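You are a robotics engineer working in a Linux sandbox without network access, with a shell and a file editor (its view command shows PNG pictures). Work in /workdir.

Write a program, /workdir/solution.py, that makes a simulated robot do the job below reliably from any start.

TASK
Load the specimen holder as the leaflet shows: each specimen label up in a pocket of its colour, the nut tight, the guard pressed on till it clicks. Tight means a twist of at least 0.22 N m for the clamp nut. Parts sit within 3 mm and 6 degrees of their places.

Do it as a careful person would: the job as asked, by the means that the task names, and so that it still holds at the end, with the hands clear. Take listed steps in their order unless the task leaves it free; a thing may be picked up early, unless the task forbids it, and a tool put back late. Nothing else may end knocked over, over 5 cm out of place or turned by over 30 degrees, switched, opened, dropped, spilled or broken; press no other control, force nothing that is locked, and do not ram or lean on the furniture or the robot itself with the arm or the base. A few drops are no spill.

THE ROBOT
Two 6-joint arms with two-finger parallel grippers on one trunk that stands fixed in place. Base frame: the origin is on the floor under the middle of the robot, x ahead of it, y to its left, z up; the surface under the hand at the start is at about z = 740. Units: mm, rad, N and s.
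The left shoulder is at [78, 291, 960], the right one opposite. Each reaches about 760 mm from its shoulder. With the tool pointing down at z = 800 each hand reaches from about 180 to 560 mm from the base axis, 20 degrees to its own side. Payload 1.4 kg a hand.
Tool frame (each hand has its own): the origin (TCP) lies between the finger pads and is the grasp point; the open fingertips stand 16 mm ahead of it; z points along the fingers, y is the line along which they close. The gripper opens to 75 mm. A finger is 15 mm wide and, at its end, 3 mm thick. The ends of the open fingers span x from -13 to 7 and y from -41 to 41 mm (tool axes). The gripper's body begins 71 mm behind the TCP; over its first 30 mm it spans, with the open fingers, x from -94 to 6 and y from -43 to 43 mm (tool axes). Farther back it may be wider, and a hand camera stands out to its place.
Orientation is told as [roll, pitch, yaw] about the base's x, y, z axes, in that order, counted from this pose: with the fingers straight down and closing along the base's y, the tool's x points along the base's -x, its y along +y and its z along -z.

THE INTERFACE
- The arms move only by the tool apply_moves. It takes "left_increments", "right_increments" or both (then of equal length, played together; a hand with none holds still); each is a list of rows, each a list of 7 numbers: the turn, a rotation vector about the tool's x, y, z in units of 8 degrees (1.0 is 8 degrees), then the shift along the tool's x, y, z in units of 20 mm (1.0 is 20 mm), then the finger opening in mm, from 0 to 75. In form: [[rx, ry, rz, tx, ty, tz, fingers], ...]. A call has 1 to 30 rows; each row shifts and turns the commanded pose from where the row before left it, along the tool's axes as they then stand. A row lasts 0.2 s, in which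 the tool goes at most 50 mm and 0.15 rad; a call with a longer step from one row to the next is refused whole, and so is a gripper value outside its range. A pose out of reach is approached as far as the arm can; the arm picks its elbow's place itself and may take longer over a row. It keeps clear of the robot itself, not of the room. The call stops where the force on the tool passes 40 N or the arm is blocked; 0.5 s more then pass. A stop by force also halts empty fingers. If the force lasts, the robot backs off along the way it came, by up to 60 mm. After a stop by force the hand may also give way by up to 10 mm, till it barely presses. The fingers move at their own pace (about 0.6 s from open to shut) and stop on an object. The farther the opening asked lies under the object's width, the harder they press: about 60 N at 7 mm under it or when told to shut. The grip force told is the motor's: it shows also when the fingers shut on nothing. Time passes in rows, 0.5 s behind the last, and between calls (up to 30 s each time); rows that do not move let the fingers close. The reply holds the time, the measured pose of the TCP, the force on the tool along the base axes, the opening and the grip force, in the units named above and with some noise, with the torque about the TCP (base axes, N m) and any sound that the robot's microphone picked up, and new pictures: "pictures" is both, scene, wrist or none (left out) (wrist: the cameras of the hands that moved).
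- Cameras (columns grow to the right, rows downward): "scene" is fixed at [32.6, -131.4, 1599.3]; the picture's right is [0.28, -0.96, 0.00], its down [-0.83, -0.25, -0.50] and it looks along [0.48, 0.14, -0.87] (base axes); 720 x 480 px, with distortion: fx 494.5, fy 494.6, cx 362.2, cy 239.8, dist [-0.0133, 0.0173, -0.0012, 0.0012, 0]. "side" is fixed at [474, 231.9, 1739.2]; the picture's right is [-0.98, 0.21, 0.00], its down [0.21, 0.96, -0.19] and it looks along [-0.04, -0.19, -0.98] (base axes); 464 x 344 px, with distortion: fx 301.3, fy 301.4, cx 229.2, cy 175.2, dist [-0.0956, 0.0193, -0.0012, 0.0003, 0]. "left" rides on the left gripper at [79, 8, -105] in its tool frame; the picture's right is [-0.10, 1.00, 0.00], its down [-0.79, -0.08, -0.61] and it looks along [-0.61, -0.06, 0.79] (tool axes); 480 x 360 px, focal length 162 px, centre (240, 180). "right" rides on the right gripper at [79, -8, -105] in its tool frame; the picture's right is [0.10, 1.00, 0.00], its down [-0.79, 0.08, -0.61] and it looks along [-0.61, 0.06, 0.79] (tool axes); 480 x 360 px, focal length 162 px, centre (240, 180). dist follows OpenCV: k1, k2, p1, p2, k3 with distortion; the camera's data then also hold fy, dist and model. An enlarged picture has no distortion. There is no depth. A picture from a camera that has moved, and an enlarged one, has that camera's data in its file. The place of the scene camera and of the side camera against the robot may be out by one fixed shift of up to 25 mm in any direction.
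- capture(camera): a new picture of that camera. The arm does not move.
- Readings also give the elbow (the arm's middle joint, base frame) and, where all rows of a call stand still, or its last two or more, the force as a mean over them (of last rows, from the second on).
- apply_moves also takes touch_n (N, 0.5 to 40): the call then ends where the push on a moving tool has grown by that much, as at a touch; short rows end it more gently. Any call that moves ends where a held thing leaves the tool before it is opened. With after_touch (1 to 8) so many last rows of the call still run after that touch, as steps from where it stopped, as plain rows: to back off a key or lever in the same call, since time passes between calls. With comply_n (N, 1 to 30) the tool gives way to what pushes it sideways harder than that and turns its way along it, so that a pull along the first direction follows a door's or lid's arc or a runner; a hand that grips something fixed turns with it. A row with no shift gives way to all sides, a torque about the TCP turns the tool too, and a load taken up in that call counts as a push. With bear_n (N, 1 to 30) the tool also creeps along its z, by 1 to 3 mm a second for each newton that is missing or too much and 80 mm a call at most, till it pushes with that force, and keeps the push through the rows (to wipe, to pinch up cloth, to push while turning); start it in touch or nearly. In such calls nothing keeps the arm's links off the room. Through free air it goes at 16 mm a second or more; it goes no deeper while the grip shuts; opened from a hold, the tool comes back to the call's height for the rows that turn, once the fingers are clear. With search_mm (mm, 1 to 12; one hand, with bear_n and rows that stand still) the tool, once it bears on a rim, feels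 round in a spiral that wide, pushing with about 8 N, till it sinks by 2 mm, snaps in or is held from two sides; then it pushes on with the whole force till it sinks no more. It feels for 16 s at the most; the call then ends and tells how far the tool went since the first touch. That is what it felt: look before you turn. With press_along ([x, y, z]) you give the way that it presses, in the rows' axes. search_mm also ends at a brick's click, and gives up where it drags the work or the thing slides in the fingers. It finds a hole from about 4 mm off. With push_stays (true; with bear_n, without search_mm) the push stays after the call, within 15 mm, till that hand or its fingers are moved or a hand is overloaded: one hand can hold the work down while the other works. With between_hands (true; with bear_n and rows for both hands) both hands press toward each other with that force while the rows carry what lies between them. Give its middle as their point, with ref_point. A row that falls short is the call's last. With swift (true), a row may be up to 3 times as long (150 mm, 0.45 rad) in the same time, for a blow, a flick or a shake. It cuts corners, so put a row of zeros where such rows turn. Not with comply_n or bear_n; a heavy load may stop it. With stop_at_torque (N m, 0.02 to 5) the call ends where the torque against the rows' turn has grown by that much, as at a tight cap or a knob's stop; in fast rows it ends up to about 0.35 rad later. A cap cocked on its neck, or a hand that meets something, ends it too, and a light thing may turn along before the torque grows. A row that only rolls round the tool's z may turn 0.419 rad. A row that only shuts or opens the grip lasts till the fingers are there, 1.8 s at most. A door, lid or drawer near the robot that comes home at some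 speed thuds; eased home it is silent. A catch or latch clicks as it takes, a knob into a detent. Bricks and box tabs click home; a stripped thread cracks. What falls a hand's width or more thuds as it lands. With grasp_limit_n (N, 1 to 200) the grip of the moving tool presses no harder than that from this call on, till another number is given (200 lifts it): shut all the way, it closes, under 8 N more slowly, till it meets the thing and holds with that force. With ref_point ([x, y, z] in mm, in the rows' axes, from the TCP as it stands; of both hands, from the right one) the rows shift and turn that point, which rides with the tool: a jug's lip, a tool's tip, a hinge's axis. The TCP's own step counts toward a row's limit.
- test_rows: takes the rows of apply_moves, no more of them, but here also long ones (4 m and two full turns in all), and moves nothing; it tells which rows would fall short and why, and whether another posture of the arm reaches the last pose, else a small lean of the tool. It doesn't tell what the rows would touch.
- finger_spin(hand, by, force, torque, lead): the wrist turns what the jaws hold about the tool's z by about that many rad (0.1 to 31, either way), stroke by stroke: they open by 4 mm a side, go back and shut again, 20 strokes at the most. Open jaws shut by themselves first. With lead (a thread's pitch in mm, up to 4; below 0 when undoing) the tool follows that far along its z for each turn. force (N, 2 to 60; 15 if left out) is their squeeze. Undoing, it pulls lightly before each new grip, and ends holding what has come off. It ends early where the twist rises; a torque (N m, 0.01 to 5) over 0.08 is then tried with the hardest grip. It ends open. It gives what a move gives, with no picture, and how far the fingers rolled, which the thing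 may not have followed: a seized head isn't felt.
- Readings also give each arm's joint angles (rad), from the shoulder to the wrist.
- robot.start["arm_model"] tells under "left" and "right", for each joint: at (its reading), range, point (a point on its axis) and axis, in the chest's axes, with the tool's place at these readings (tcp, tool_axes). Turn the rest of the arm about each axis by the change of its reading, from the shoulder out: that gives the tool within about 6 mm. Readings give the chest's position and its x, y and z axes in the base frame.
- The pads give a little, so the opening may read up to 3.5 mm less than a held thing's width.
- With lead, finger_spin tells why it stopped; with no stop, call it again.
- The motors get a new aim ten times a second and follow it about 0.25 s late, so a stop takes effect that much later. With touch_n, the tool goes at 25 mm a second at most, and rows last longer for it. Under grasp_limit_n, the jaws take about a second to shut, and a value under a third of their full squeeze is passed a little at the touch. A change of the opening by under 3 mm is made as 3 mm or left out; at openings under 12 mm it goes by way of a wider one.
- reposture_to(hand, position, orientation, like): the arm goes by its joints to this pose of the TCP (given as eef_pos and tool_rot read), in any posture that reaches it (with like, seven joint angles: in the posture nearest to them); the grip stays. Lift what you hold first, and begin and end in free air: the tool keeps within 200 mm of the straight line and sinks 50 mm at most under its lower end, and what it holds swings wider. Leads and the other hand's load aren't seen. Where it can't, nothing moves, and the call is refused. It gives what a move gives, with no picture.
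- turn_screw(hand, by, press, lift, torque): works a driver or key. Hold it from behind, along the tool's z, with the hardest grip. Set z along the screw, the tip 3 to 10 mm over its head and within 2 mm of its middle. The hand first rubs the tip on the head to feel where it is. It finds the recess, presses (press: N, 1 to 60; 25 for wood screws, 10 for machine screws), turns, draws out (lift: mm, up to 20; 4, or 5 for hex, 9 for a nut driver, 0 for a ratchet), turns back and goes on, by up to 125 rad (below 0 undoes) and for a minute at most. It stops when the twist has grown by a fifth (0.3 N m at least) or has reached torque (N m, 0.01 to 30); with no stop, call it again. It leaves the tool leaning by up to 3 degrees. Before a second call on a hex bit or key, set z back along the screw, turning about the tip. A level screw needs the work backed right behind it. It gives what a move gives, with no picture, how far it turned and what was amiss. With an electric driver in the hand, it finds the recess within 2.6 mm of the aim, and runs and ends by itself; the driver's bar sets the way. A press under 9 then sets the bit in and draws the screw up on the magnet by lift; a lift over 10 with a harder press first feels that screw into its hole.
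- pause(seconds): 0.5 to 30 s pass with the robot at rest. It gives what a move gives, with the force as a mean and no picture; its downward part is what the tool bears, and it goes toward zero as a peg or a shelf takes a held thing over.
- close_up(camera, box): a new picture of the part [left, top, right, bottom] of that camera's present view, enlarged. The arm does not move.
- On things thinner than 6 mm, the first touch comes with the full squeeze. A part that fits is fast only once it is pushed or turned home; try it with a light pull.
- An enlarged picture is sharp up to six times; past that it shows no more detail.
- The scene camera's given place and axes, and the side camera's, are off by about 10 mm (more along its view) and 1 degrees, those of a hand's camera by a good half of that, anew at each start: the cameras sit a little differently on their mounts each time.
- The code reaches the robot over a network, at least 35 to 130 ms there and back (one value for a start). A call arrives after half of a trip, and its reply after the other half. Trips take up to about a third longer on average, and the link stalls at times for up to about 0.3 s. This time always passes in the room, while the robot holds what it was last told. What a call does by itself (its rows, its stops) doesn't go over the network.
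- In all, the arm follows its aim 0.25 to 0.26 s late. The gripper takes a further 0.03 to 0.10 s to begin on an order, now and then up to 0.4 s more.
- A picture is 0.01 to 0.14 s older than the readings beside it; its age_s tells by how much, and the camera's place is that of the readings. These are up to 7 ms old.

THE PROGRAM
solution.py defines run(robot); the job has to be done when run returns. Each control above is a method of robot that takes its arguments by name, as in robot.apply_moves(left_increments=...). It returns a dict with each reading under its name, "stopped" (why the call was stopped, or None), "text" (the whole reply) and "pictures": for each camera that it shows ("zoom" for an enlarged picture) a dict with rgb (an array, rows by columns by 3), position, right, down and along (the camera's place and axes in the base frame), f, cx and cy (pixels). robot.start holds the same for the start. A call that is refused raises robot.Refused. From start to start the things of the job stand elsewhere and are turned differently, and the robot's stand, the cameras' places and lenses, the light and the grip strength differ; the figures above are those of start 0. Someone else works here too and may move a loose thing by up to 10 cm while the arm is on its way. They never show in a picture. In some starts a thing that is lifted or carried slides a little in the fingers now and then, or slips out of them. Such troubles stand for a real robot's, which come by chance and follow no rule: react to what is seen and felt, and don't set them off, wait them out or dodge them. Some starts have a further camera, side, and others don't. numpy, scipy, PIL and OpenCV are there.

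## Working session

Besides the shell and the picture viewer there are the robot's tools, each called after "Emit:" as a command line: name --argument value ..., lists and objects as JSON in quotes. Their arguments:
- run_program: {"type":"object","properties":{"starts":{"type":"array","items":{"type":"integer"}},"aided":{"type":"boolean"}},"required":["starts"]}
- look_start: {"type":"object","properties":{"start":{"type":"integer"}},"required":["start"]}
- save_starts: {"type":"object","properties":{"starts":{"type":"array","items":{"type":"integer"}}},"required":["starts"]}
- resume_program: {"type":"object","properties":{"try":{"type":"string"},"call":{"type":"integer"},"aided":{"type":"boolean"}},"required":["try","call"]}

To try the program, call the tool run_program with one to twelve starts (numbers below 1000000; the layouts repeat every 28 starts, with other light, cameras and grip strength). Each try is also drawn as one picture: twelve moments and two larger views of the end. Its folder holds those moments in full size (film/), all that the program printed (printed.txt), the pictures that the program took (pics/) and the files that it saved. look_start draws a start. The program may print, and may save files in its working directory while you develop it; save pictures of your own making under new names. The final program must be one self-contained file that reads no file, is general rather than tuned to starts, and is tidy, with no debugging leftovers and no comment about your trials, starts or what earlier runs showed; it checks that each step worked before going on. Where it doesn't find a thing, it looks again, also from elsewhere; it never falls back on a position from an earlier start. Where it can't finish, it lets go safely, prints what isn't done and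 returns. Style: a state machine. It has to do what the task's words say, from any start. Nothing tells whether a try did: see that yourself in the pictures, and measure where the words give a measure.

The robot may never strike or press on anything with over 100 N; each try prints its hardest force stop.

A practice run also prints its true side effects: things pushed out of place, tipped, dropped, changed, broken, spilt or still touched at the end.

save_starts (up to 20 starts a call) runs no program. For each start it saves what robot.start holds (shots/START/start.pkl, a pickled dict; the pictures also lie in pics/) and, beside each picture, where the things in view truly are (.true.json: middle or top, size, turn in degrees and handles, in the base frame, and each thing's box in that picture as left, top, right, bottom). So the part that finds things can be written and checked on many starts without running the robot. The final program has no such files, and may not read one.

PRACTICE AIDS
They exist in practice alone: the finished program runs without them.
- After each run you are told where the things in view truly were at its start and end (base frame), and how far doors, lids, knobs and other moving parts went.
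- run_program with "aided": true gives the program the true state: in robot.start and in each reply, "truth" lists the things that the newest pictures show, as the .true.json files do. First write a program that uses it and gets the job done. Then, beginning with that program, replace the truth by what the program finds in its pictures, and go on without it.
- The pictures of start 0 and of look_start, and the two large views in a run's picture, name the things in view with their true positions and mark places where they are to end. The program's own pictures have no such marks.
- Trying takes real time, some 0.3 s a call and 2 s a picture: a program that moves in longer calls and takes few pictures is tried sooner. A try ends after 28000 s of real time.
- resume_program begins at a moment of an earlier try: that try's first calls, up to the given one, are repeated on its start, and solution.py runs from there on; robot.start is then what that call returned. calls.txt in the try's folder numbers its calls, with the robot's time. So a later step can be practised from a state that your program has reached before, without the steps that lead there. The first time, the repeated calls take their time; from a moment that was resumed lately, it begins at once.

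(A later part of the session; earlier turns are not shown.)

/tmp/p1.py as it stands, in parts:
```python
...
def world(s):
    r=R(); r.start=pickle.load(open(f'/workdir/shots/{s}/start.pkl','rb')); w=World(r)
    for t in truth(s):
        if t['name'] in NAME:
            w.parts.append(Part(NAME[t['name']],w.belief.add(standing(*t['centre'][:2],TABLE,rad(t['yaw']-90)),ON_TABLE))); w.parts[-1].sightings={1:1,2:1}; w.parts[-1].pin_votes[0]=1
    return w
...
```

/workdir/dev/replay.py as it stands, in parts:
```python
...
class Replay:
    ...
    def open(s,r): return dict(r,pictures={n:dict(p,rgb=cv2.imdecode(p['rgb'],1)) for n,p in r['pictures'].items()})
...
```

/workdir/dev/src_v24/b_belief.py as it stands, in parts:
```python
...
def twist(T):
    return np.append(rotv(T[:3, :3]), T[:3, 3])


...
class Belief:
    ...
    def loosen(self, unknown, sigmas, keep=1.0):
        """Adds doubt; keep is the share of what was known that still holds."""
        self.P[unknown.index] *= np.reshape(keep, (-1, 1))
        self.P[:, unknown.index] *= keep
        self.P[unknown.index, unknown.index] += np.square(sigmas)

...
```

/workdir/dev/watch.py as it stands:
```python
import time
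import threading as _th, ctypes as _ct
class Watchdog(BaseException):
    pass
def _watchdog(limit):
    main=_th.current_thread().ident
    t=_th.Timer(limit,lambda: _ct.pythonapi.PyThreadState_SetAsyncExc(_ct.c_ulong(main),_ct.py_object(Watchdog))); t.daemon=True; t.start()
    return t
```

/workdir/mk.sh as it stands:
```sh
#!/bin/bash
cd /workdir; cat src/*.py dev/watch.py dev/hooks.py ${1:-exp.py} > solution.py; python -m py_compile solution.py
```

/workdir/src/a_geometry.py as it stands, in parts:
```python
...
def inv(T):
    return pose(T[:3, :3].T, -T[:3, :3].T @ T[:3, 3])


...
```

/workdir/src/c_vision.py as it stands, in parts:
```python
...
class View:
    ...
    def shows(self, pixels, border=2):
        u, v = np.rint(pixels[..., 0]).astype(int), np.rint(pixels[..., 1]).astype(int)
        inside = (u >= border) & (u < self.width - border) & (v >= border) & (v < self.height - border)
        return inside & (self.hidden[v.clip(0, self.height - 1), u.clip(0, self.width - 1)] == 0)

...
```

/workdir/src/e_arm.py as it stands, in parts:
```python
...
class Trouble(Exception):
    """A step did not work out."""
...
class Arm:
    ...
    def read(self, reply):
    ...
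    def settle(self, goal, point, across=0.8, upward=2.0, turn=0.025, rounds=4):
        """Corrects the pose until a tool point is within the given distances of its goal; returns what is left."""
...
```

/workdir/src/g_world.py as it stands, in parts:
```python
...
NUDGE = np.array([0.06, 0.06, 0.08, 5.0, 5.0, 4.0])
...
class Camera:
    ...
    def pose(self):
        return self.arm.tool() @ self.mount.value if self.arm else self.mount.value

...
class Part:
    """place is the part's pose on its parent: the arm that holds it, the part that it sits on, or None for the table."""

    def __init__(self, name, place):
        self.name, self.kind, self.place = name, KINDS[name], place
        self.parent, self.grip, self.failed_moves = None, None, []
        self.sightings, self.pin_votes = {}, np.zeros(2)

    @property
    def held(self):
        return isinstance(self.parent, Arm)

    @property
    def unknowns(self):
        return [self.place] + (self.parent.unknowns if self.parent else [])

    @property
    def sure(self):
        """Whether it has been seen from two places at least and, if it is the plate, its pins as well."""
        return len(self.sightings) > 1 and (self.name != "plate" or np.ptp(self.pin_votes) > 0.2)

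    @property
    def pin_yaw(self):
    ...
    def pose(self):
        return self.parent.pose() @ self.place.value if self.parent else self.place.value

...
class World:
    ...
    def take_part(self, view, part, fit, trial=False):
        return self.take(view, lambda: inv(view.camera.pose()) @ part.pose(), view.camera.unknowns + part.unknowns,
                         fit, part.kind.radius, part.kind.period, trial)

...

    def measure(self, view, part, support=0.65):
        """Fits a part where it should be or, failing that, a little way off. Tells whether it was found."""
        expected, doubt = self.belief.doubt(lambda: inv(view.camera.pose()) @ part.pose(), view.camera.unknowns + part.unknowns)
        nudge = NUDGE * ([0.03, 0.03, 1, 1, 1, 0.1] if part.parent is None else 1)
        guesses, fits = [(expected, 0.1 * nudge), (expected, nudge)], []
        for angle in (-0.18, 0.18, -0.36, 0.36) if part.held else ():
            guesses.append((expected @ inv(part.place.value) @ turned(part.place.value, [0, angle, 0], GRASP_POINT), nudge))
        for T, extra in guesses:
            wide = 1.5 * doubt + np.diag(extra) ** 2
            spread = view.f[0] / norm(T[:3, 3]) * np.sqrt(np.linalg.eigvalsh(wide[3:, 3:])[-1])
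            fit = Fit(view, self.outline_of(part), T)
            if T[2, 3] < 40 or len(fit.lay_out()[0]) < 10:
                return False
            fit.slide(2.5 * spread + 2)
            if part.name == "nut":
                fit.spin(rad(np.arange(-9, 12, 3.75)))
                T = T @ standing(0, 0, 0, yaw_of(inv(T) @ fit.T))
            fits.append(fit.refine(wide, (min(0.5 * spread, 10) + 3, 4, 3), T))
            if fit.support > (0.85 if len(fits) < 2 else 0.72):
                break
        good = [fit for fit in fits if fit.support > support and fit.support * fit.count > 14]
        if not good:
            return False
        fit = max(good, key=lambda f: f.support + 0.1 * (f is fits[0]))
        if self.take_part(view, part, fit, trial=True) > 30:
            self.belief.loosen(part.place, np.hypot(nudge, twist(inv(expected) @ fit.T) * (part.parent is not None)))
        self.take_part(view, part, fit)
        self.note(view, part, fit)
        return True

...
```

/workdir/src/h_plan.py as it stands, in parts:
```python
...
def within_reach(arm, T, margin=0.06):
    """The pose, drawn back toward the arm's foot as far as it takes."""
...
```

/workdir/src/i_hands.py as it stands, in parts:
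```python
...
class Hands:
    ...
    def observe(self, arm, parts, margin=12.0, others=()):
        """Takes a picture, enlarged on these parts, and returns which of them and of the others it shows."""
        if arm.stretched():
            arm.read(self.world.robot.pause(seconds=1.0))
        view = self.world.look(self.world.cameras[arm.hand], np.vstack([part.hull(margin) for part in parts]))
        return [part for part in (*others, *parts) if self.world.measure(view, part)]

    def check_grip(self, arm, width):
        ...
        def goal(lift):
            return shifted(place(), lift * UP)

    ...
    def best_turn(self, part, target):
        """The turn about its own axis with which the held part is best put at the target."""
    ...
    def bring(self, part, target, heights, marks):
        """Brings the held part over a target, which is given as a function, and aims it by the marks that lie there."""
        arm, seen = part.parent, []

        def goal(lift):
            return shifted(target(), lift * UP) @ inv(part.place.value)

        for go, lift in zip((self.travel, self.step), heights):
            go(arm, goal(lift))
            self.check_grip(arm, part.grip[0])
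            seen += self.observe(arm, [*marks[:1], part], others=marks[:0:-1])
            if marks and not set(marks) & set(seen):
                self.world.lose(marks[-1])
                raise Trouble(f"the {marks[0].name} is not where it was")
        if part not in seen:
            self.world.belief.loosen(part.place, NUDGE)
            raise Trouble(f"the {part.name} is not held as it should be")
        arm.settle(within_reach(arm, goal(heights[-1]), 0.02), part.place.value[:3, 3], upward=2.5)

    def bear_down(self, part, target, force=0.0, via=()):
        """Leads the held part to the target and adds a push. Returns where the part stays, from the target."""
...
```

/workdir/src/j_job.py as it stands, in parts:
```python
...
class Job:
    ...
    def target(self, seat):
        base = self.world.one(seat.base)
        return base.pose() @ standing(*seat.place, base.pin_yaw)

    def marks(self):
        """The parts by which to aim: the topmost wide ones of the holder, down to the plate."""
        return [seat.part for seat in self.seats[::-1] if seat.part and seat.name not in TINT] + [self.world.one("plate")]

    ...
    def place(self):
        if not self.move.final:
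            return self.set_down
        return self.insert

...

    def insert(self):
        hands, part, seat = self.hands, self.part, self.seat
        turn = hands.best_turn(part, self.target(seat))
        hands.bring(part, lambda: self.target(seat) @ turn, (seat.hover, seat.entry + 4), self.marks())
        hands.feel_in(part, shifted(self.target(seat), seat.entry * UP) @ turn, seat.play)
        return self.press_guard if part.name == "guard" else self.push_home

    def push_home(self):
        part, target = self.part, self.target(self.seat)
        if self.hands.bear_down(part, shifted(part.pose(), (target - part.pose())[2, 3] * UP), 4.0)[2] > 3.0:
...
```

```bash
cd /workdir; cat src/h_plan.py; cat src/d_parts.py
```

```text
# ----------------------------------------------------------------------------
# Planning: how to hold a part, and how to get there
# ----------------------------------------------------------------------------

TILTS, AZIMUTHS = rad(np.r_[-35:45:5, 45:71:2.5]), rad(np.arange(0, 360, 10))
PLATFORM_FRONT, PLATFORM_BOTTOM, PLATFORM_TOP = 135.0, 850.0, 905.0
PLATFORM_GAP = 41.0     # the robot lets the gripper come no nearer to its platform
LOADED_HOLDER = [(DISC_RADIUS, 0, 50), (21, 50, 76), (12, 76, 97)]
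SPARE_OPENING = 18.0
Stroke = namedtuple("Stroke", "worth arm tilt azimuths")


def hand_points(opening):
    """Points all over the hand, in the tool's frame, and the room that each needs."""
    share = np.linspace(0, 1, 5)
    blend = np.stack([1 - share, share], 1)
    skin = np.abs(box(*[share - 0.5] * 3)).max(1) > 0.49
    points = np.vstack([np.einsum("ia,jb,kc,abcx->ijkx", blend, blend, blend, piece.reshape(2, 2, 2, 3)).reshape(-1, 3)[skin]
                        for piece in hand_pieces(opening)])
    return points, 1.0 + 0.06 * (16 - points[:, 2])


def hold_pose(position, grip, tilt, azimuth):
    """The tool's pose for holding an upright part whose underside is at this position."""
    T = tool_pose(position, azimuth, tilt)
    return shifted(T, (grip[1] + 5 * np.cos(tilt) + max(7 * np.sin(tilt), -4 * np.sin(tilt))) * UP - T[:3, :3] @ GRASP_POINT)


def within_reach(arm, T, margin=0.06):
    """The pose, drawn back toward the arm's foot as far as it takes."""
    inward = unit((arm.chain.points[0] - T[:3, 3]) * [1, 1, 0])
    for distance in np.arange(0, 200, 4.0):
        if arm.solve(shifted(T, distance * inward), margin) is not None:
            return shifted(T, distance * inward)
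    raise Trouble(f"the {arm.hand} arm cannot get near that place")


class Room:
    """The obstacles as they are known now. Beyond the area that the parts take up there may be unknown ones."""

    def __init__(self, world, without=None, loaded=False):
        parts = [part for part in world.known() if not part.held]
        self.things = [(inv(part.pose()), part.name == "plate", part.kind.solids) for part in parts if part is not without]
        for plate in world.all("plate"):
            pins = [plate.pose() @ standing(*place) for place in circle(PIN_OFFSET, 0.0, count=4)]
            self.things += [(inv(T), False, [(5, 0, PIN_TOP)]) for T in (pins[plate.pin_votes.argmax()::2] if plate.sure else pins)]
            self.things += [(inv(plate.pose()), False, LOADED_HOLDER)] if loaded else []
        corners = np.vstack([part.hull()[:, :2] for part in parts if part.sure] + world.cleared)
        self.corners = cv2.convexHull(corners.astype(np.float32))[:, 0].astype(float)
        sides = np.roll(self.corners, -1, 0) - self.corners
        self.normals = sides[:, ::-1] * [1, -1] / norm(sides, axis=1)[:, None]

    def outside(self, points):
        return (points[:, :2] @ self.normals.T - (self.corners * self.normals).sum(1)).max(1)

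    def gaps(self, points):
        """How far each point is from the table, the robot's platform and the parts."""
        gaps = np.minimum(points[:, 2] - TABLE, np.maximum(points[:, 0] - PLATFORM_FRONT, points[:, 2] - PLATFORM_TOP))
        low, high = points.min(0) - 150, points.max(0) + 150
        for back, square, solids in self.things:
            centre = -back[:3, 3] @ back[:3, :3]
            if (centre > low).all() and (centre < high).all():
                x, y, z = carry(back, points).T
                across = np.maximum(np.abs(x), np.abs(y)) if square else np.hypot(x, y)
                for radius, _, top in solids:
                    gaps = np.minimum(gaps, np.maximum(across - radius, z - top))
        return gaps

    def strain(self, arm, T, hand, slack=0.0):
        """How awkward a pose of the tool is; infinite if it is out of reach or blocked."""
        q = arm.solve(T, 0.03 - 0.005 * slack)
        if q is None:
            return np.inf
        points, needed = carry(T, hand[0]), hand[1]
        x, _, z = points[hand[0][:, 0] < 20].T
        gaps = self.gaps(points) + slack
        spare = gaps - needed
        if (gaps < 0.2 * needed).any() or np.hypot(x - PLATFORM_FRONT, z - z.clip(PLATFORM_BOTTOM, PLATFORM_TOP)).min() < PLATFORM_GAP:
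            return np.inf
        stray = self.outside(points[::3]) - 18 - 92 * np.clip((points[::3, 2] - TABLE - 95) / 30, 0, 1)
        tilt = np.arccos(np.clip(-T[2, 2], -1, 1))
        return (((tilt - rad(10)) / rad(22)) ** 2 + (q[5] / rad(70)) ** 2
                + 5 * np.exp(-arm.chain.margin(q) / 0.12) + (max(0.8 - q[2], 0) / 0.14) ** 2
                + 4 * np.exp(-(spare + 2 * np.maximum(4 - needed, 0) * 2).min() / 5) + (max(stray.max(), 0) / 10) ** 2)

    def strains(self, arm, position, grip, slack=0.0):
        """The strain of holding a part there, for each tilt and azimuth."""
        hand, bearing = hand_points(grip[0] + SPARE_OPENING), heading(position - arm.chain.points[0])
        table = np.full((len(TILTS), len(AZIMUTHS)), np.inf)
        if norm((position - arm.chain.points[0])[:2]) < 790:
            for k in np.flatnonzero(np.abs(wrap(AZIMUTHS - bearing)) < rad(95)):
                table[:, k] = [self.strain(arm, hold_pose(position, grip, tilt, AZIMUTHS[k]), hand, slack) for tilt in TILTS]
        return table

    def stroke(self, arm, position, grip):
        """The best way for this arm's hand to go round a part, clockwise, with the elbow well bent."""
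        hand, bearing = hand_points(grip[0] + 14), heading(position - arm.chain.points[0])
        azimuths, best = bearing + rad(np.arange(98, -99, -7)), Stroke(-np.inf, arm, 0.0, [])
        for tilt in rad(np.arange(0, 56, 5)):
            poses = [hold_pose(position, grip, tilt, azimuth) for azimuth in azimuths]
            strains = np.array([self.strain(arm, T, hand) for T in poses])
            for k in np.flatnonzero(np.isfinite(strains)):
                strains[k] += (max(1.1 - arm.solve(poses[k])[2], 0) / 0.12) ** 2
            awkward = strains > min(strains.min(), 30) + 5
            usable = (np.cumsum(awkward) == np.cumsum(awkward)[strains.argmin()]) & ~awkward
            if usable.sum() > 2 and usable.sum() - strains[usable].mean() > best.worth:
                best = Stroke(usable.sum() - strains[usable].mean(), arm, tilt, azimuths[usable])
        return best

    def free_places(self, radius, near, count):
        """Places on the table, among the parts, with room for a part of this radius; those by the given point first."""
        places = np.append(GROUND[::6, ::6].reshape(-1, 2), np.full((GROUND[::6, ::6].size // 2, 1), TABLE), 1)
        spare = -self.outside(places) + 10
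        for back, square, solids in self.things:
            x, y, _ = np.abs(carry(back, places)).T
            gap = np.hypot(np.maximum(x - PLATE_HALF, 0), np.maximum(y - PLATE_HALF, 0)) if square else np.hypot(x, y) - solids[0][0]
            spare = np.minimum(spare, gap - 12)
        spare = np.minimum(spare, places[:, 0] - 230 + radius) - radius
        chosen = []
        for i in np.argsort(norm(places[:, :2] - near[:2], axis=1) - 2 * np.minimum(spare, 20)):
            if spare[i] > 0 and len(chosen) < count and all(norm(places[i] - other) > 55 for other in chosen):
                chosen.append(places[i])
        return chosen

    def way(self, arm, goal, held=None):
        """Joint angles that lead up, across and down to the goal, as low as is safe."""
        points = hand_points(max(arm.opening, arm.jaws))[0][::2]
        if held:
            points = np.vstack([points, carry(inv(arm.tool()), held.hull())])
        start = arm.tool()
        for level in np.arange(min(start[2, 3], goal[2, 3]), 1100, 15.0):
            ends = [within_reach(arm, shifted(T, (level - T[2, 3]) * UP)) if level > T[2, 3] else T for T in (start, goal)]
            across = line(arm, *ends, 30.0)
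            swept = np.vstack([carry(arm.tool(q), points) for q in across])
            if self.gaps(swept).min() > 16 and (swept[self.outside(swept) > 50, 2] > TABLE + 115).all():
                up, down = line(arm, start, ends[0], 20.0), line(arm, ends[1], goal, 20.0)
                return up + up[-1:] + across[1:] + down[:1] * (len(down) > 1) + down
        raise Trouble(f"there is no free way for the {arm.hand} arm")


def line(arm, A, B, pace):
    """Joint angles that take the tool from one pose to another along a straight line."""
    first, last = arm.solve(A, -1.0), arm.solve(B)
    if first is None or last is None:
        raise Trouble(f"that place is out of the {arm.hand} arm's reach")
    count = int(np.ceil(max(norm(B[:3, 3] - A[:3, 3]), 260 * np.abs(last - first).max()) / pace))
    path = [first]
    for s in (np.arange(count) + 1) / max(count, 1):
        eased = first + s * (last - first)
        q = arm.solve(pose(arm.tool(eased)[:3, :3], (1 - s) * A[:3, 3] + s * B[:3, 3]))
        path.append(eased if q is None else q)
    return path


class Move:
    """One way to carry a part: with which arm, grip and tilt, from which azimuth, and from which pose to which."""

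    def __init__(self, cost, arm=None, grip=None, tilt=0.0, azimuth=0.0, source=None, target=None, final=True):
        self.cost, self.arm, self.grip, self.tilt, self.azimuth = cost, arm, grip, tilt, azimuth
        self.source, self.target, self.final = source, target, final


class Planner:
    """Plans the moves of one part; with loaded, it counts the finished holder among the obstacles to come."""

    def __init__(self, world, part, loaded=False):
        self.part, self.source, self.arms, self.tables = part, part.pose(), list(world.arms.values()), {}
        self.before, self.after = Room(world), Room(world, without=part, loaded=loaded)
        self.ways, self.slack = [(arm, grip) for arm in self.arms for grip in part.kind.grips], 0.0
        if np.isinf(self.picking(self.source)) and part.name != "disc":
            self.slack, self.tables = 5.0, {}

    def table(self, arm, grip, T):
        key = arm.hand, grip, tuple(T[:3, 3])
        if key not in self.tables:
            table = self.before.strains(arm, T[:3, 3], grip, self.slack) if T is self.source else self.after.strains(arm, T[:3, 3], grip)
            for move in self.part.failed_moves:
                if move.arm is arm and norm((move.source - T)[:3, 3]) < 12:
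                    table += 6 * np.exp(-((TILTS[:, None] - move.tilt) / 0.25) ** 2 - (wrap(AZIMUTHS - move.azimuth) / 0.6) ** 2)
            self.tables[key] = table + 2.0 * self.part.kind.grips.index(grip)
        return self.tables[key]

    def picking(self, T):
        return min(self.table(arm, grip, T).min() for arm, grip in self.ways)

    def hemmed_in(self):
        """Whether the part will be much harder to take than it is now."""
        return min(self.after.strains(arm, self.source[:3, 3], grip).min() for arm, grip in self.ways) > self.picking(self.source) + 6

    def direct(self, source, target, final=True):
        """The best single move. A round part may be turned at will, the disc only by half turns."""
        best, turn = Move(np.inf), int(round((yaw_of(target) - yaw_of(source)) / AZIMUTHS[1]))
        poor_view = (np.maximum(TILTS[:, None] - rad(35), 0) / rad(5)) ** 2
        for arm, grip in self.ways:
            picking = self.table(arm, grip, source)
            if np.isfinite(picking).any():
                placing = self.table(arm, grip, target)
                if self.part.kind.period:
                    placing = np.minimum(np.roll(placing, -turn, 1), np.roll(placing, len(AZIMUTHS) // 2 - turn, 1))
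                else:
                    placing = placing.min(1, keepdims=True)
                total = picking + (1.5 * placing + poor_view if final else 0.6 * placing)
                i, k = np.unravel_index(total.argmin(), total.shape)
                if total[i, k] < best.cost:
                    best = Move(total[i, k], arm, grip, TILTS[i], AZIMUTHS[k], source, target, final)
        return best

    def relay(self, onward, best):
        """The best move to a free place, counting the cost of going on from there, if it beats the given one."""
        middle = np.array([400.0, 0.0, 0.0])
        radius, yaws = self.part.kind.radius, AZIMUTHS[:18] if self.part.kind.period else [0.0]
        for near, count in ((middle, 4), (self.source[:3, 3] * 0.7 + middle * 0.3, 3)):
            for stop in [standing(*place, yaw_of(self.source) + yaw) for place in self.after.free_places(radius, near, count) for yaw in yaws]:
                first = self.direct(self.source, stop, final=False)
                if first.cost < best.cost:
                    first.cost += onward(stop)
                    best = min(best, first, key=lambda move: move.cost)
        return best

    def plan(self, seats, detour):
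        """The best move to one of the seats or, if that saves more than the cost of a detour, to a free place."""
        best = min((self.direct(self.source, seat) for seat in seats), key=lambda move: move.cost)
        if best.cost < self.picking(self.source) + detour + 1:
            return best
        return self.relay(lambda stop: detour + min(self.direct(stop, seat).cost for seat in seats), best)

    def drag(self):
        """The arm, and its poses in the disc's frame, with which closed fingers best draw the disc nearer by a pocket."""
        centre, hand, best = self.source[:3, 3], hand_points(0.0), (0.0, None, [])
        arm = min(self.arms, key=lambda arm: norm((arm.chain.points[0] - centre)[:2]))
        inward, rim = unit((arm.chain.points[0] - centre) * [1, 1, 0]), centre + circle(DISC_RADIUS, 5.5)
        pocket = max((carry(self.source, [*place, 0]) for _, place in POCKETS), key=lambda place: place @ inward)
        for angle, roll in product(rad([0, -20, 20, -40, 40]), rad([0, -25, 25, -50, 50])):
            way, poses, worst = rotm(angle * UP) @ inward, [], 0.0
            for length in np.arange(0, 101, 10.0):
                tip = pocket + 8 * inward + length * way
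                choices = [hold_pose(tip, (0, 8), tilt, heading(tip - arm.chain.points[0])) @ standing(0, 0, 0, roll) for tilt in TILTS[-16:]]
                strains = [self.after.strain(arm, T, hand) for T in choices]
                if not np.isfinite(strains).any() or length and self.after.gaps(rim + length * way).min() < 5:
                    break
                poses.append(inv(self.source) @ choices[np.argmin(strains)])
                worst = max(worst, min(strains))
                best = max(best, (length * np.cos(angle) / (5 + worst), arm, list(poses)), key=lambda drag: drag[0])
        return best[1:]


# ----------------------------------------------------------------------------
# The parts. Each has its origin in the middle of its underside, z up; the plate's
# pins and the disc's holes lie on their x axes.
# ----------------------------------------------------------------------------

PLATE_HALF, PLATE_TOP, PIN_TOP, PIN_OFFSET = 85.0, 16.0, 26.0, 65.0
DISC_RADIUS, DISC_TOP, POST_TOP, STUD_TOP = 75.0, 12.0, 42.0, 68.0
POCKETS = [(colour, 50 * np.array([np.cos(rad(a)), np.sin(rad(a))]))
           for colour, a in (("black", 90), ("black", 270), ("green", 150), ("green", 330), ("red", 30), ("red", 210))]
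TINT = {"black": (LUM, 1), "green": (GREEN, -1), "red": (RED, -1)}


def steep(outline, height, angle=45.0, centre=(0.0, 0.0)):
    """Whether a level face is seen from more than so many degrees above."""
    return outline.eye[2] - height > norm(outline.eye[:2] - centre) * np.tan(rad(angle))


def specimen_shape(colour):
    channel, sign = TINT[colour]

    def shape(o):
        if steep(o, 24, 18):
            o.ring(7.0, 24.0, LUM, -1, count=28)
            o.ring(*((15.0, 23.0) if steep(o, 24) else (14.0, 24.0)), channel, sign, side="far")
        else:
            o.ring(14.0, 24.0, LUM, -1, side="near")
            if steep(o, 24, 6):
                o.ring(14.0, 24.0, LUM, 1, count=28, side="far")
        o.ring(15.0, 1.0, channel, sign, side="near")
        o.flanks(15.0, 1.0, 23.0, channel, sign)
    return shape


def guard_shape(o):
    o.ring(*((12.0, 18.0) if steep(o, 21) else (9.0, 21.0)), LUM, 1, side="far")
    o.ring(12.0, 0.0, LUM, 1, side="near")
    o.flanks(12.0, 0.0, 18.0, LUM, 1)


def nut_shape(o):
    a = np.arange(64) * 2 * np.pi / 64 + np.pi / 64
    radial = np.stack([np.cos(a), np.sin(a), 0 * a], 1)
    across = np.cross(UP, radial)
    radius, rise = 19.95 + 0.5 * np.cos(16 * a), -8.0 * np.sin(16 * a)
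    tangent = across * radius[:, None] + radial * rise[:, None]
    points = radial * radius[:, None]
    facing = (radial * (o.eye - points)).sum(1) / norm(o.eye - points, axis=1)
    collar = (radial @ o.eye - 18.0) * 3.5 > 2.0 * o.eye[2]
    for keep, z in ((facing < -0.1, 13.0), ((facing > 0.1) & ~collar, 3.5)):
        o.add(points[keep] + z * UP, tangent[keep] / 21, radial[keep], GOLD, -1)
    o.add(18.0 * radial[collar], across[collar], radial[collar], GOLD, -1)
    o.flanks(20.7, 3.5, 13.0, GOLD, -1, count=3)
    o.ring(4.25, 13.7, GOLD, 0, count=20)


def pressure_plate_shape(o):
    o.ring(60.0, 6.0, LUM, 0, count=60, side="far")
    o.ring(60.0, 0.0, LUM, 1, count=60, side="near")
    o.ring(20.0, 19.0, LUM, 0, count=30)
    o.ring(13.5, 19.0, LUM, 0, count=30)
    o.solid(20.0, 6.0, 19.0)


def disc_shape(o):
    for colour, centre in POCKETS:
        channel, sign = TINT[colour]
        if steep(o, DISC_TOP, 10, centre):
            o.ring(20.35, DISC_TOP, channel, sign, centre, 24)
            o.ring(17.0, DISC_TOP, channel, -sign, centre, 16)
    o.ring(DISC_RADIUS, DISC_TOP, LUM, 0, count=48, side="far")
    if steep(o, DISC_TOP, 20):
        for way in (-1, 1):
            o.ring(5.3, DISC_TOP, LUM, 1, (way * PIN_OFFSET, 0), 8)
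    else:
        for z in (0.0, DISC_TOP):
            o.ring(DISC_RADIUS, z, LUM, 0, count=60, side="near")
    o.solid(13.0, DISC_TOP, POST_TOP)
    o.solid(4.0, POST_TOP, STUD_TOP)


def plate_shape(o):
    for k in range(4):
        R = rotm([0, 0, k * np.pi / 2])
        z = 0.5 if (o.eye - PLATE_HALF * R[:, 0]) @ R[:, 0] > 0 else PLATE_TOP - 0.5
        o.line(R @ [PLATE_HALF, -80, z], R @ [PLATE_HALF, 80, z], R[:, 0], LUM, 1, 40)


def pins_shape(o, yaw):
    for way in (-1, 1):
        o.ring(3.0, PIN_TOP, LUM, -1, way * PIN_OFFSET * rotm([0, 0, yaw])[:2, 0], 12)


def fingers_shape(opening):
    """The fingers' silhouette in the hand's camera, in the tool's frame."""
    g = opening / 2
    edges = [((7, g + 0.6, 16), (7, g + 2.2, 16), UP, 4), ((5, g, 16), (-2, g, 16), (0, -1, 0), 6),
             ((-8.1, g, 13), (-32.1, g, -20), (0, -1, 0), 20), ((7, g + 3, 14), (6.5, g + 7, -6), (0, 1, 0), 12),
             ((6, g + 10.7, -16), (5.5, g + 19.6, -36), (0, 1, 0), 12)]

    def shape(o):
        for mirror in (np.array([1, 1, 1]), np.array([1, -1, 1])):
            for a, b, outward, count in edges:
                o.line(mirror * a, mirror * b, mirror * outward, LUM, 1, count)
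    return shape


class Kind:
    """solids: upright cylinders (radius, low, high); grips: (width, height of the fingertips) of each way to hold it;
    period: the turn after which it looks the same, 0 if it is round."""

    def __init__(self, shape, solids, grips=(), period=0.0, weight=0.0, number=1):
        self.shape, self.solids, self.grips = shape, solids, grips
        self.period, self.weight, self.number = period, weight, number
        self.radius, self.height = solids[0][0], solids[-1][2]


KINDS = {
    "plate": Kind(plate_shape, [(PLATE_HALF, 0, PLATE_TOP)], period=np.pi / 2),
    "disc": Kind(disc_shape, [(DISC_RADIUS, 0, DISC_TOP), (13, DISC_TOP, POST_TOP), (4, POST_TOP, STUD_TOP)],
                 [(26, 22), (8, 53)], period=np.pi, weight=4.5),
    "pressure plate": Kind(pressure_plate_shape, [(60, 0, 6), (20, 6, 19)], [(40, 8)], weight=2.5),
    "nut": Kind(nut_shape, [(21, 0, 14)], [(41, 2.5)], weight=1.0),
    "guard": Kind(guard_shape, [(12, 0, 21)], [(24, 6), (24, 13)]),
    **{colour: Kind(specimen_shape(colour), [(15, 0, 24)], [(30, 12.5)], number=2) for colour in TINT}}
```

```bash
cd /workdir; cp -r src dev/src_v29; python - <<'E'
import re
def sub(f,a,b):
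    s=open(f).read(); assert s.count(a)==1,(f,a,s.count(a)); open(f,'w').write(s.replace(a,b))
g='src/g_world.py'
sub(g,'''    @property
    def sure(self):''','''    @property
    def bottom(self):
        """The lowest part of the stack that this one is in."""
        return self.parent.bottom if isinstance(self.parent, Part) else self

    @property
    def sure(self):''')
sub(g,'''    def measure(self, view, part, support=0.65):
        """Fits a part where it should be or, failing that, a little way off. Tells whether it was found."""
        expected, doubt = self.belief.doubt(lambda: inv(view.camera.pose()) @ part.pose(), view.camera.unknowns + part.unknowns)
        nudge = NUDGE * ([0.03, 0.03, 1, 1, 1, 0.1] if part.parent is None else 1)
        guesses, fits = [(expected, 0.1 * nudge), (expected, nudge)], []
''','''    def measure(self, view, part, loose=None):
        """Fits a part where it should be and tells whether it was found. It may also be a little way off
        if a loose part is named, itself or one under it, which then is taken to have moved."""
        expected, doubt = self.belief.doubt(lambda: inv(view.camera.pose()) @ part.pose(), view.camera.unknowns + part.unknowns)
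        nudge = NUDGE * (1 if loose and loose.parent else np.array([0.03, 0.03, 1, 1, 1, 0.1]))
        guesses, fits = [(expected, 0.1 * nudge)] + [(expected, nudge)] * bool(loose), []
''')
sub(g,'''        good = [fit for fit in fits if fit.support > support and fit.support * fit.count > 14]
        if not good:
            return False
        fit = max(good, key=lambda f: f.support + 0.1 * (f is fits[0]))
        if self.take_part(view, part, fit, trial=True) > 30:
            self.belief.loosen(part.place, np.hypot(nudge, twist(inv(expected) @ fit.T) * (part.parent is not None)))
''','''        surprise = {fit: self.take_part(view, part, fit, trial=True) for fit in fits if fit.support > 0.65 and fit.support * fit.count > 14}
        good = [fit for fit in surprise if surprise[fit] < (30 if loose else 12) or loose and fit.support > 0.78]
        if not good:
            return False
        fit = max(good, key=lambda f: f.support + 0.1 * (f is fits[0]))
        if surprise[fit] > 30:
            self.belief.loosen(loose.place, np.hypot(nudge, twist(inv(expected) @ fit.T) * (loose.parent is not None)))
''')
h='src/i_hands.py'
sub(h,'''        """Takes a picture, enlarged on these parts, and returns which of them and of the others it shows."""
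''','''        """Takes a picture, enlarged on these parts, and returns which of them and of the others it shows.
        The first part tells where its whole stack is; the others lie under it."""
''')
sub(h,'''        return [part for part in (*others, *parts) if self.world.measure(view, part)]
''','''        seen = [part for part in parts if self.world.measure(view, part, part.bottom if part is parts[0] else part)]
        return seen + [part for part in others if self.world.measure(view, part, None if parts[0] in seen else part.bottom)]
''')
sub(h,'''        """Brings the held part over a target, which is given as a function, and aims it by the marks that lie there."""
''','''        """Brings the held part over a target, which is given as a function, and aims it by the marks that lie there.
        Tells whether the part itself was seen in the fingers."""
''')
sub(h,'others=marks[:0:-1])','others=marks[1:])')
sub(h,'''        if part not in seen:
            self.world.belief.loosen(part.place, NUDGE)
            raise Trouble(f"the {part.name} is not held as it should be")
        arm.settle(within_reach(arm, goal(heights[-1]), 0.02), part.place.value[:3, 3], upward=2.5)
''','''        arm.settle(within_reach(arm, goal(heights[-1]), 0.02), part.place.value[:3, 3], upward=2.5)
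        return part in seen
''')
j='src/j_job.py'
sub(j,'''    def insert(self):
        hands, part, seat = self.hands, self.part, self.seat
        turn = hands.best_turn(part, self.target(seat))
        hands.bring(part, lambda: self.target(seat) @ turn, (seat.hover, seat.entry + 4), self.marks())
''','''    def insert(self):
        """Finds the seat by sight and by feel. A part that cannot be made out in the fingers gets a second look first."""
        hands, part, seat = self.hands, self.part, self.seat
        turn = hands.best_turn(part, self.target(seat))
        if not hands.bring(part, lambda: self.target(seat) @ turn, (seat.hover, seat.entry + 4), self.marks()):
            self.world.belief.loosen(part.place, NUDGE)
            if not self.troubles:
                raise Trouble(f"the {part.name} is not held as it should be")
''')
E
grep -n "measure(" src/*.py dev/*.py | head; grep -n "between" src/*.py; cat src/b_belief.py | sed -n 1,80p
```

```text
src/g_world.py:194:    def measure(self, view, part, loose=None):
src/i_hands.py:66:        seen = [part for part in parts if self.world.measure(view, part, part.bottom if part is parts[0] else part)]
src/i_hands.py:67:        return seen + [part for part in others if self.world.measure(view, part, None if parts[0] in seen else part.bottom)]
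dev/dump.py:1:# python dev/dump.py RUN... : stores each measure() of the runs in /tmp/ms/RUN.pkl
dev/dump.py:11:    def measure(s,view,part,*a,**k):
dev/grab.py:6:    def measure(self,view,part,*a,**k):
src/a_geometry.py:92:def between(A, B, s):
# ----------------------------------------------------------------------------
# One Kalman filter holds all that is uncertain: the arms' and cameras' errors and the parts' poses
# ----------------------------------------------------------------------------

def twist(T):
    return np.append(rotv(T[:3, :3]), T[:3, 3])


class Unknown:
    """A pose, or six joint angles, with its place in the filter's covariance."""

    def __init__(self, value, first):
        self.value, self.index = np.array(value, float), np.arange(first, first + 6)

    def stepped(self, step):
        return self.value + step if self.value.ndim == 1 else self.value @ pose(rotm(step[:3]), step[3:])


class Belief:
    def __init__(self):
        self.P, self.unknowns = np.zeros((0, 0)), []

    def add(self, value, sigmas):
        unknown = Unknown(value, len(self.P))
        self.unknowns.append(unknown)
        self.P = np.pad(self.P, (0, 6))
        self.loosen(unknown, sigmas)
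        return unknown

    def loosen(self, unknown, sigmas, keep=1.0):
        """Adds doubt; keep is the share of what was known that still holds."""
        self.P[unknown.index] *= np.reshape(keep, (-1, 1))
        self.P[:, unknown.index] *= keep
        self.P[unknown.index, unknown.index] += np.square(sigmas)

    def redefine(self, unknown, predict, unknowns, sigmas):
        """Makes an unknown what predict gives, with the doubt that goes with that and some more."""
        unknown.value, A = self.linearise(predict, unknowns)
        self.P[unknown.index] = A @ self.P
        self.P[:, unknown.index] = self.P @ A.T
        self.loosen(unknown, sigmas)

    def linearise(self, predict, unknowns):
        """The pose that predict gives, and its Jacobian in that pose's own axes."""
        T = predict()
        back, A = inv(T), np.zeros((6, len(self.P)))
        for unknown in dict.fromkeys(unknowns):
            value = unknown.value
            for column, step in zip(unknown.index, 1e-5 * np.eye(6)):
                unknown.value = unknown.stepped(step)
                D = back @ predict()
                A[:, column] = np.array([D[2, 1], D[0, 2], D[1, 0], *D[:3, 3]]) / 1e-5
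                unknown.value = value
        return T, A

    def doubt(self, predict, unknowns):
        T, A = self.linearise(predict, unknowns)
        return T, A @ self.P @ A.T

    def update(self, predict, unknowns, seen, information, pull=0.0):
        """Takes in a measurement of the predicted pose, given in information form about seen."""
        before, step = [u.value for u in self.unknowns], np.zeros(len(self.P))
        for _ in range(3):
            T, A = self.linearise(lambda: inv(seen) @ predict(), unknowns)
            A = np.kron(np.eye(2), T[:3, :3]) @ A
            gain = self.P @ A.T @ np.linalg.inv(np.eye(6) + information @ A @ self.P @ A.T)
            step = gain @ (pull - information @ (twist(T) - A @ step))
            for unknown, value in zip(self.unknowns, before):
                unknown.value = value
                unknown.value = unknown.stepped(step[unknown.index])
        self.P -= gain @ information @ A @ self.P
        self.P = (self.P + self.P.T) / 2
```

```bash
cd /workdir; sed -n 84,96p src/a_geometry.py; python - <<'E'
s=open('/workdir/src/a_geometry.py').read()
i=s.index('def between'); print(repr(s[i-5:]))
open('/workdir/src/a_geometry.py','w').write(s[:i])
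E
tail -c 200 src/a_geometry.py; ./mk.sh
```

```text
def swing(a, b):
    """Rotation vector of the shortest turn from direction a to direction b."""
    c = np.cross(a, b)
    return unit(c) * np.arctan2(norm(c), a @ b)


def between(A, B, s):
    R = A[:3, :3] @ rotm(s * rotv(A[:3, :3].T @ B[:3, :3]))
    return pose(R, (1 - s) * A[:3, 3] + s * B[:3, 3])


'b)\n\n\ndef between(A, B, s):\n    R = A[:3, :3] @ rotm(s * rotv(A[:3, :3].T @ B[:3, :3]))\n    return pose(R, (1 - s) * A[:3, 3] + s * B[:3, 3])\n\n\n'
 - (a @ axis) * (b @ axis))


def swing(a, b):
    """Rotation vector of the shortest turn from direction a to direction b."""
    c = np.cross(a, b)
    return unit(c) * np.arctan2(norm(c), a @ b)
```

Emit:
run_program --starts '[0,3,4,17]'

```text
start 0: the program ran to its end; ended at 1172 s after 532 calls; force stops 0; side effects: none; picture: runs/030_start0/film.png
truly, at the start (base frame, mm): loading plate middle [573.0, -61.0, 753.0], turned -127.0 degrees; holder disc middle [743.0, 151.0, 774.0], turned -124.0 degrees; black specimen middle [368.0, -256.0, 752.0], turned -120.0 degrees; green specimen middle [529.0, -286.0, 752.0], turned 58.0 degrees; red specimen middle [504.0, 122.0, 752.0], turned 43.0 degrees; black specimen middle [342.0, -158.0, 752.0], turned 136.0 degrees; green specimen middle [261.0, -76.0, 752.0], turned 118.0 degrees; red specimen middle [378.0, 16.0, 752.0], turned -1.0 degrees; pressure plate middle [584.0, 265.0, 749.0], turned 107.0 degrees; clamp nut middle [395.0, -131.0, 747.0], turned 135.0 degrees; thread guard middle [431.0, 154.0, 750.0], turned -151.0 degrees; black plug middle [206.0, -238.0, 747.0], turned 45.0 degrees; red plug middle [146.0, -151.0, 747.0], turned 45.0 degrees; blue plug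 middle [221.0, -296.0, 747.0], turned 45.0 degrees; rectifier middle [311.0, -431.0, 791.0], turned -135.0 degrees
truly, at the end (base frame, mm): loading plate middle [573.0, -61.0, 753.0], turned -127.0 degrees; holder disc middle [573.0, -61.0, 791.0], turned -128.0 degrees; black specimen middle [542.0, -100.0, 772.0], turned -127.0 degrees; green specimen middle [591.0, -107.0, 772.0], turned 160.0 degrees; red specimen middle [622.0, -68.0, 772.0], turned -4.0 degrees; black specimen middle [604.0, -21.0, 772.0], turned 139.0 degrees; green specimen middle [554.0, -15.0, 772.0], turned -170.0 degrees; red specimen middle [523.0, -54.0, 772.0], turned -26.0 degrees; pressure plate middle [573.0, -61.0, 793.0], turned 50.0 degrees; clamp nut middle [573.0, -61.0, 810.0], turned 128.0 degrees; thread guard middle [573.0, -61.0, 829.0], turned -177.0 degrees; rectifier middle [311.0, -431.0, 791.0], turned -135.0 degrees; blue plug middle [221.0, -296.0, 747.0], turned 45.0 degrees; black plug middle [206.0, -238.0, 747.0], turned 45.0 degrees; red plug middle [146.0, -151.0, 747.0], turned 45.0 degrees; hull cell middle [152.0, -562.0, 811.0], turned -135.0 degrees
Trouble: the disc does not go in
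Trouble: the disc does not go home
The holder is loaded.
calls 532 t 1172 cpu 89

start 3: the program ran to its end; ended at 937 s after 395 calls; force stops 0; side effects: none; picture: runs/030_start3/film.png
truly, at the start (base frame, mm): loading plate middle [607.0, -92.0, 753.0], turned 47.0 degrees; holder disc middle [792.0, 133.0, 774.0], turned -44.0 degrees; black specimen middle [351.0, -278.0, 752.0], turned -8.0 degrees; green specimen middle [444.0, -49.0, 752.0], turned -1.0 degrees; red specimen middle [530.0, -199.0, 752.0], turned -120.0 degrees; black specimen middle [463.0, -175.0, 752.0], turned -171.0 degrees; green specimen middle [263.0, -169.0, 752.0], turned -179.0 degrees; red specimen middle [359.0, -190.0, 752.0], turned 120.0 degrees; pressure plate middle [573.0, 154.0, 749.0], turned 146.0 degrees; clamp nut middle [425.0, 23.0, 747.0], turned 148.0 degrees; thread guard middle [363.0, -48.0, 750.0], turned 6.0 degrees; rectifier middle [346.0, -467.0, 791.0], turned -135.0 degrees; blue plug middle [257.0, -332.0, 747.0], turned 45.0 degrees; black plug middle [241.0, -274.0, 747.0], turned 45.0 degrees; red plug middle [182.0, -186.0, 747.0], turned 45.0 degrees; hull cell middle [187.0, -598.0, 811.0], turned -135.0 degrees
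truly, at the end (base frame, mm): loading plate middle [607.0, -92.0, 753.0], turned 47.0 degrees; holder disc middle [607.0, -92.0, 791.0], turned -132.0 degrees; black specimen middle [573.0, -129.0, 772.0], turned -30.0 degrees; green specimen middle [622.0, -139.0, 772.0], turned -14.0 degrees; red specimen middle [557.0, -81.0, 772.0], turned -122.0 degrees; black specimen middle [640.0, -55.0, 772.0], turned -154.0 degrees; green specimen middle [592.0, -45.0, 772.0], turned 150.0 degrees; red specimen middle [655.0, -103.0, 772.0], turned 158.0 degrees; pressure plate middle [418.0, 8.0, 763.0], turned 136.0 degrees; clamp nut middle [424.0, 27.0, 747.0], turned 149.0 degrees; thread guard middle [363.0, -48.0, 750.0], turned 6.0 degrees; black plug middle [241.0, -274.0, 747.0], turned 45.0 degrees; blue plug middle [257.0, -332.0, 747.0], turned 45.0 degrees; yellow plug middle [134.0, -308.0, 747.0], turned 45.0 degrees; red plug middle [182.0, -186.0, 747.0], turned 45.0 degrees; rectifier middle [346.0, -467.0, 791.0], turned -135.0 degrees
Trouble: the disc does not go in
Trouble: the right arm was stopped: stopped in row 15 (right hand): the held thing left the tool; the commanded pose is now the measured one
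Trouble: the pressure plate is not where it was
Trouble: the pressure plate is not where it was
Trouble: the pressure plate is not where it was
Trouble: the pressure plate is not where it was
Trouble: the pressure plate is not where it was
Trouble: the pressure plate is not where it was
Trouble: the pressure plate is not where it was
Not done: pressure plate, nut, guard, tightening the nut
calls 395 t 937 cpu 154

start 4: the program ran to its end; ended at 1140 s after 521 calls; force stops 0; side effects: none; picture: runs/030_start4/film.png
truly, at the start (base frame, mm): loading plate middle [573.0, 34.0, 753.0], turned 88.0 degrees; holder disc middle [583.0, 280.0, 774.0], turned -117.0 degrees; black specimen middle [330.0, -224.0, 752.0], turned -33.0 degrees; green specimen middle [611.0, -113.0, 752.0], turned 87.0 degrees; red specimen middle [418.0, -98.0, 752.0], turned 77.0 degrees; black specimen middle [428.0, -272.0, 752.0], turned -21.0 degrees; green specimen middle [486.0, -171.0, 752.0], turned -135.0 degrees; red specimen middle [552.0, -268.0, 752.0], turned -103.0 degrees; pressure plate middle [377.0, 204.0, 749.0], turned 129.0 degrees; clamp nut middle [579.0, -168.0, 747.0], turned 101.0 degrees; thread guard middle [410.0, -36.0, 750.0], turned 111.0 degrees; yellow plug middle [412.0, -473.0, 747.0], turned 90.0 degrees; red plug middle [360.0, -353.0, 747.0], turned 90.0 degrees; black plug middle [464.0, -373.0, 747.0], turned 90.0 degrees; blue plug middle [516.0, -403.0, 747.0], turned 90.0 degrees; hull cell middle [655.0, -640.0, 811.0], turned -90.0 degrees
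truly, at the end (base frame, mm): loading plate middle [573.0, 34.0, 753.0], turned 88.0 degrees; holder disc middle [572.0, 34.0, 791.0], turned 87.0 degrees; black specimen middle [575.0, 84.0, 772.0], turned 33.0 degrees; green specimen middle [615.0, 7.0, 772.0], turned 153.0 degrees; red specimen middle [617.0, 57.0, 772.0], turned 88.0 degrees; black specimen middle [570.0, -16.0, 772.0], turned 95.0 degrees; green specimen middle [531.0, 61.0, 772.0], turned -141.0 degrees; red specimen middle [528.0, 11.0, 772.0], turned -6.0 degrees; pressure plate middle [573.0, 34.0, 793.0], turned 55.0 degrees; clamp nut middle [572.0, 34.0, 810.0], turned 82.0 degrees; thread guard middle [572.0, 34.0, 829.0], turned 129.0 degrees; red plug middle [360.0, -353.0, 747.0], turned 90.0 degrees; black plug middle [464.0, -373.0, 747.0], turned 90.0 degrees; yellow plug middle [412.0, -473.0, 747.0], turned 90.0 degrees; blue plug middle [516.0, -403.0, 747.0], turned 90.0 degrees
Trouble: the disc does not go in
Trouble: the red is not where it was
Trouble: the fingers do not come round the nut
The holder is loaded.
calls 521 t 1140 cpu 93

start 17: the program ran to its end; ended at 1028 s after 489 calls; force stops 0; side effects: none; picture: runs/030_start17/film.png
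truly, at the start (base frame, mm): loading plate middle [567.0, -10.0, 753.0], turned -119.0 degrees; holder disc middle [745.0, 168.0, 774.0], turned -81.0 degrees; black specimen middle [340.0, -155.0, 752.0], turned -110.0 degrees; green specimen middle [465.0, -174.0, 752.0], turned -176.0 degrees; red specimen middle [323.0, -91.0, 752.0], turned 10.0 degrees; black specimen middle [415.0, -82.0, 752.0], turned -76.0 degrees; green specimen middle [323.0, 4.0, 752.0], turned 54.0 degrees; red specimen middle [380.0, 129.0, 752.0], turned -135.0 degrees; pressure plate middle [579.0, 266.0, 749.0], turned -129.0 degrees; clamp nut middle [410.0, -208.0, 747.0], turned 42.0 degrees; thread guard middle [723.0, -46.0, 750.0], turned 149.0 degrees; black plug middle [206.0, -238.0, 747.0], turned 45.0 degrees; red plug middle [146.0, -151.0, 747.0], turned 45.0 degrees; blue plug middle [221.0, -296.0, 747.0], turned 45.0 degrees; rectifier middle [311.0, -431.0, 791.0], turned -135.0 degrees
truly, at the end (base frame, mm): loading plate middle [567.0, -10.0, 753.0], turned -119.0 degrees; holder disc middle [567.0, -10.0, 791.0], turned -120.0 degrees; black specimen middle [592.0, 33.0, 772.0], turned -39.0 degrees; green specimen middle [592.0, -53.0, 772.0], turned -117.0 degrees; red specimen middle [516.0, -11.0, 772.0], turned 40.0 degrees; black specimen middle [542.0, -54.0, 772.0], turned -66.0 degrees; green specimen middle [541.0, 33.0, 772.0], turned 105.0 degrees; red specimen middle [617.0, -10.0, 772.0], turned 175.0 degrees; pressure plate middle [567.0, -11.0, 793.0], turned -177.0 degrees; clamp nut middle [567.0, -10.0, 810.0], turned 62.0 degrees; thread guard middle [567.0, -10.0, 829.0], turned 149.0 degrees; rectifier middle [311.0, -431.0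, 791.0], turned -135.0 degrees; blue plug middle [221.0, -296.0, 747.0], turned 45.0 degrees; black plug middle [206.0, -238.0, 747.0], turned 45.0 degrees; red plug middle [146.0, -151.0, 747.0], turned 45.0 degrees; hull cell middle [152.0, -562.0, 811.0], turned -135.0 degrees
The holder is loaded.
calls 489 t 1028 cpu 116
```

```bash
cd /workdir; python dev/brief.py 030
```

```text
030_start0 dis>L53 disL35 [47]blocked taps16 <<Trouble: the disc does not go in>> taps14 <<Trouble: the disc does not go home>> [97]blocked  [100] disc(held): chi 153 moved [-1.9 1.8 0.1] bla>R-10 blaR20 blaL40 NF [170] black(held): sup 0.42 n 40 greL30 greR35 redR25 NF [234] plate: sup 0.97 n 80 redR40 preL35 taps2 nutR30 nutR50 nut:turns 6.17 z 46.4 twists [0.12, 0.13, 0.16, 0.15, 0.19, 0.16, 0.26, 0.39] last 0.39 nut:turns 6.24 z 46.3 twists [0.47] last 0.79 guaR35 NF [518] disc: sup 0.81 n 16 NF [520] disc: sup 0.00 n 3 NF [520] plate: sup 0.00 n 6 [525] heard: snap [525]blocked <<The holder is loaded.>>
030_start3 draL dis>L60 disL55 taps16 <<Trouble: the disc does not go in>> taps14 bla>R-10 blaR20 taps4 blaR35 NF [174] black(held): sup 0.91 n 11 greR35 gre>R5 greR35 NF [229] plate: sup 0.93 n 84 redR25 NF [250] plate: sup 0.99 n 86 NF [252] plate: sup 1.00 n 77 redR35 pre>L20 preR30 [311]SLIP preR30 NF [322] pressure plate: sup 0.38 n 117 <<Trouble: the pressure plate is not where it was>> preR30 NF [332] pressure plate: sup 0.26 n 117 <<Trouble: the pressure plate is not where it was>> preR35 NF [342] pressure plate: sup 0.32 n 114 <<Trouble: the pressure plate is not where it was>> preR35 NF [352] pressure plate: sup 0.28 n 117 <<Trouble: the pressure plate is not where it was>> preR25 NF [362] pressure plate: sup 0.39 n 116 <<Trouble: the pressure plate is not where it was>> pre>L10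 NF [383] pressure plate: sup 0.37 n 112 <<Trouble: the pressure plate is not where it was>> pre>R5 NF [392] pressure plate: sup 0.33 n 113 <<Trouble: the pressure plate is not where it was>> <<Not done: pressure plate, nut, guard, tightening the nut>>
030_start4 disL30 taps16 <<Trouble: the disc does not go in>>  [52] disc(held): chi 46 moved [-0. 0.8 0.5] blaR35 taps3 blaL35 greR35 taps2 gre>R30 greL35 redR25 NF [183] red: sup 0.00 n 79 <<Trouble: the red is not where it was>> redR35 redL35 preL25 taps2 nutR35 nutL40 <<Trouble: the fingers do not come round the nut>> nutL50 nut:turns 6.28 z 46.3 twists [0.14, 0.16, 0.13, 0.13, 0.17, 0.15, 0.26, 0.34, 0.46] last 0.46 nut:turns 6.35 z 46.3 twists [0.2] last 0.73 guaL30 NF [503] disc: sup 0.00 n 9 NF [505] disc: sup 0.00 n 4 NF [505] plate: sup 0.00 n 7 taps2 [514] heard: snap [514]blocked NF [520] nut: sup 0.56 n 50 <<The holder is loaded.>>
030_start17 gua>R53 dis>L55 disL40 blaR20 blaL35 greL25 taps2 greR35 redL25 taps2 redR35 taps2 preL30 taps2 nutL40 nutR45 nut:turns 6.18 z 46.6 twists [0.11, 0.14, 0.1, 0.13, 0.14, 0.18, 0.24, 0.41] last 0.41 nut:turns 6.25 z 46.4 twists [0.5] last 0.83 guaR30 NF [473] disc: sup 0.74 n 19 NF [475] disc: sup 0.00 n 1 NF [475] plate: sup 0.00 n 5 taps2 [482] heard: snap [482]blocked <<The holder is loaded.>>
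```

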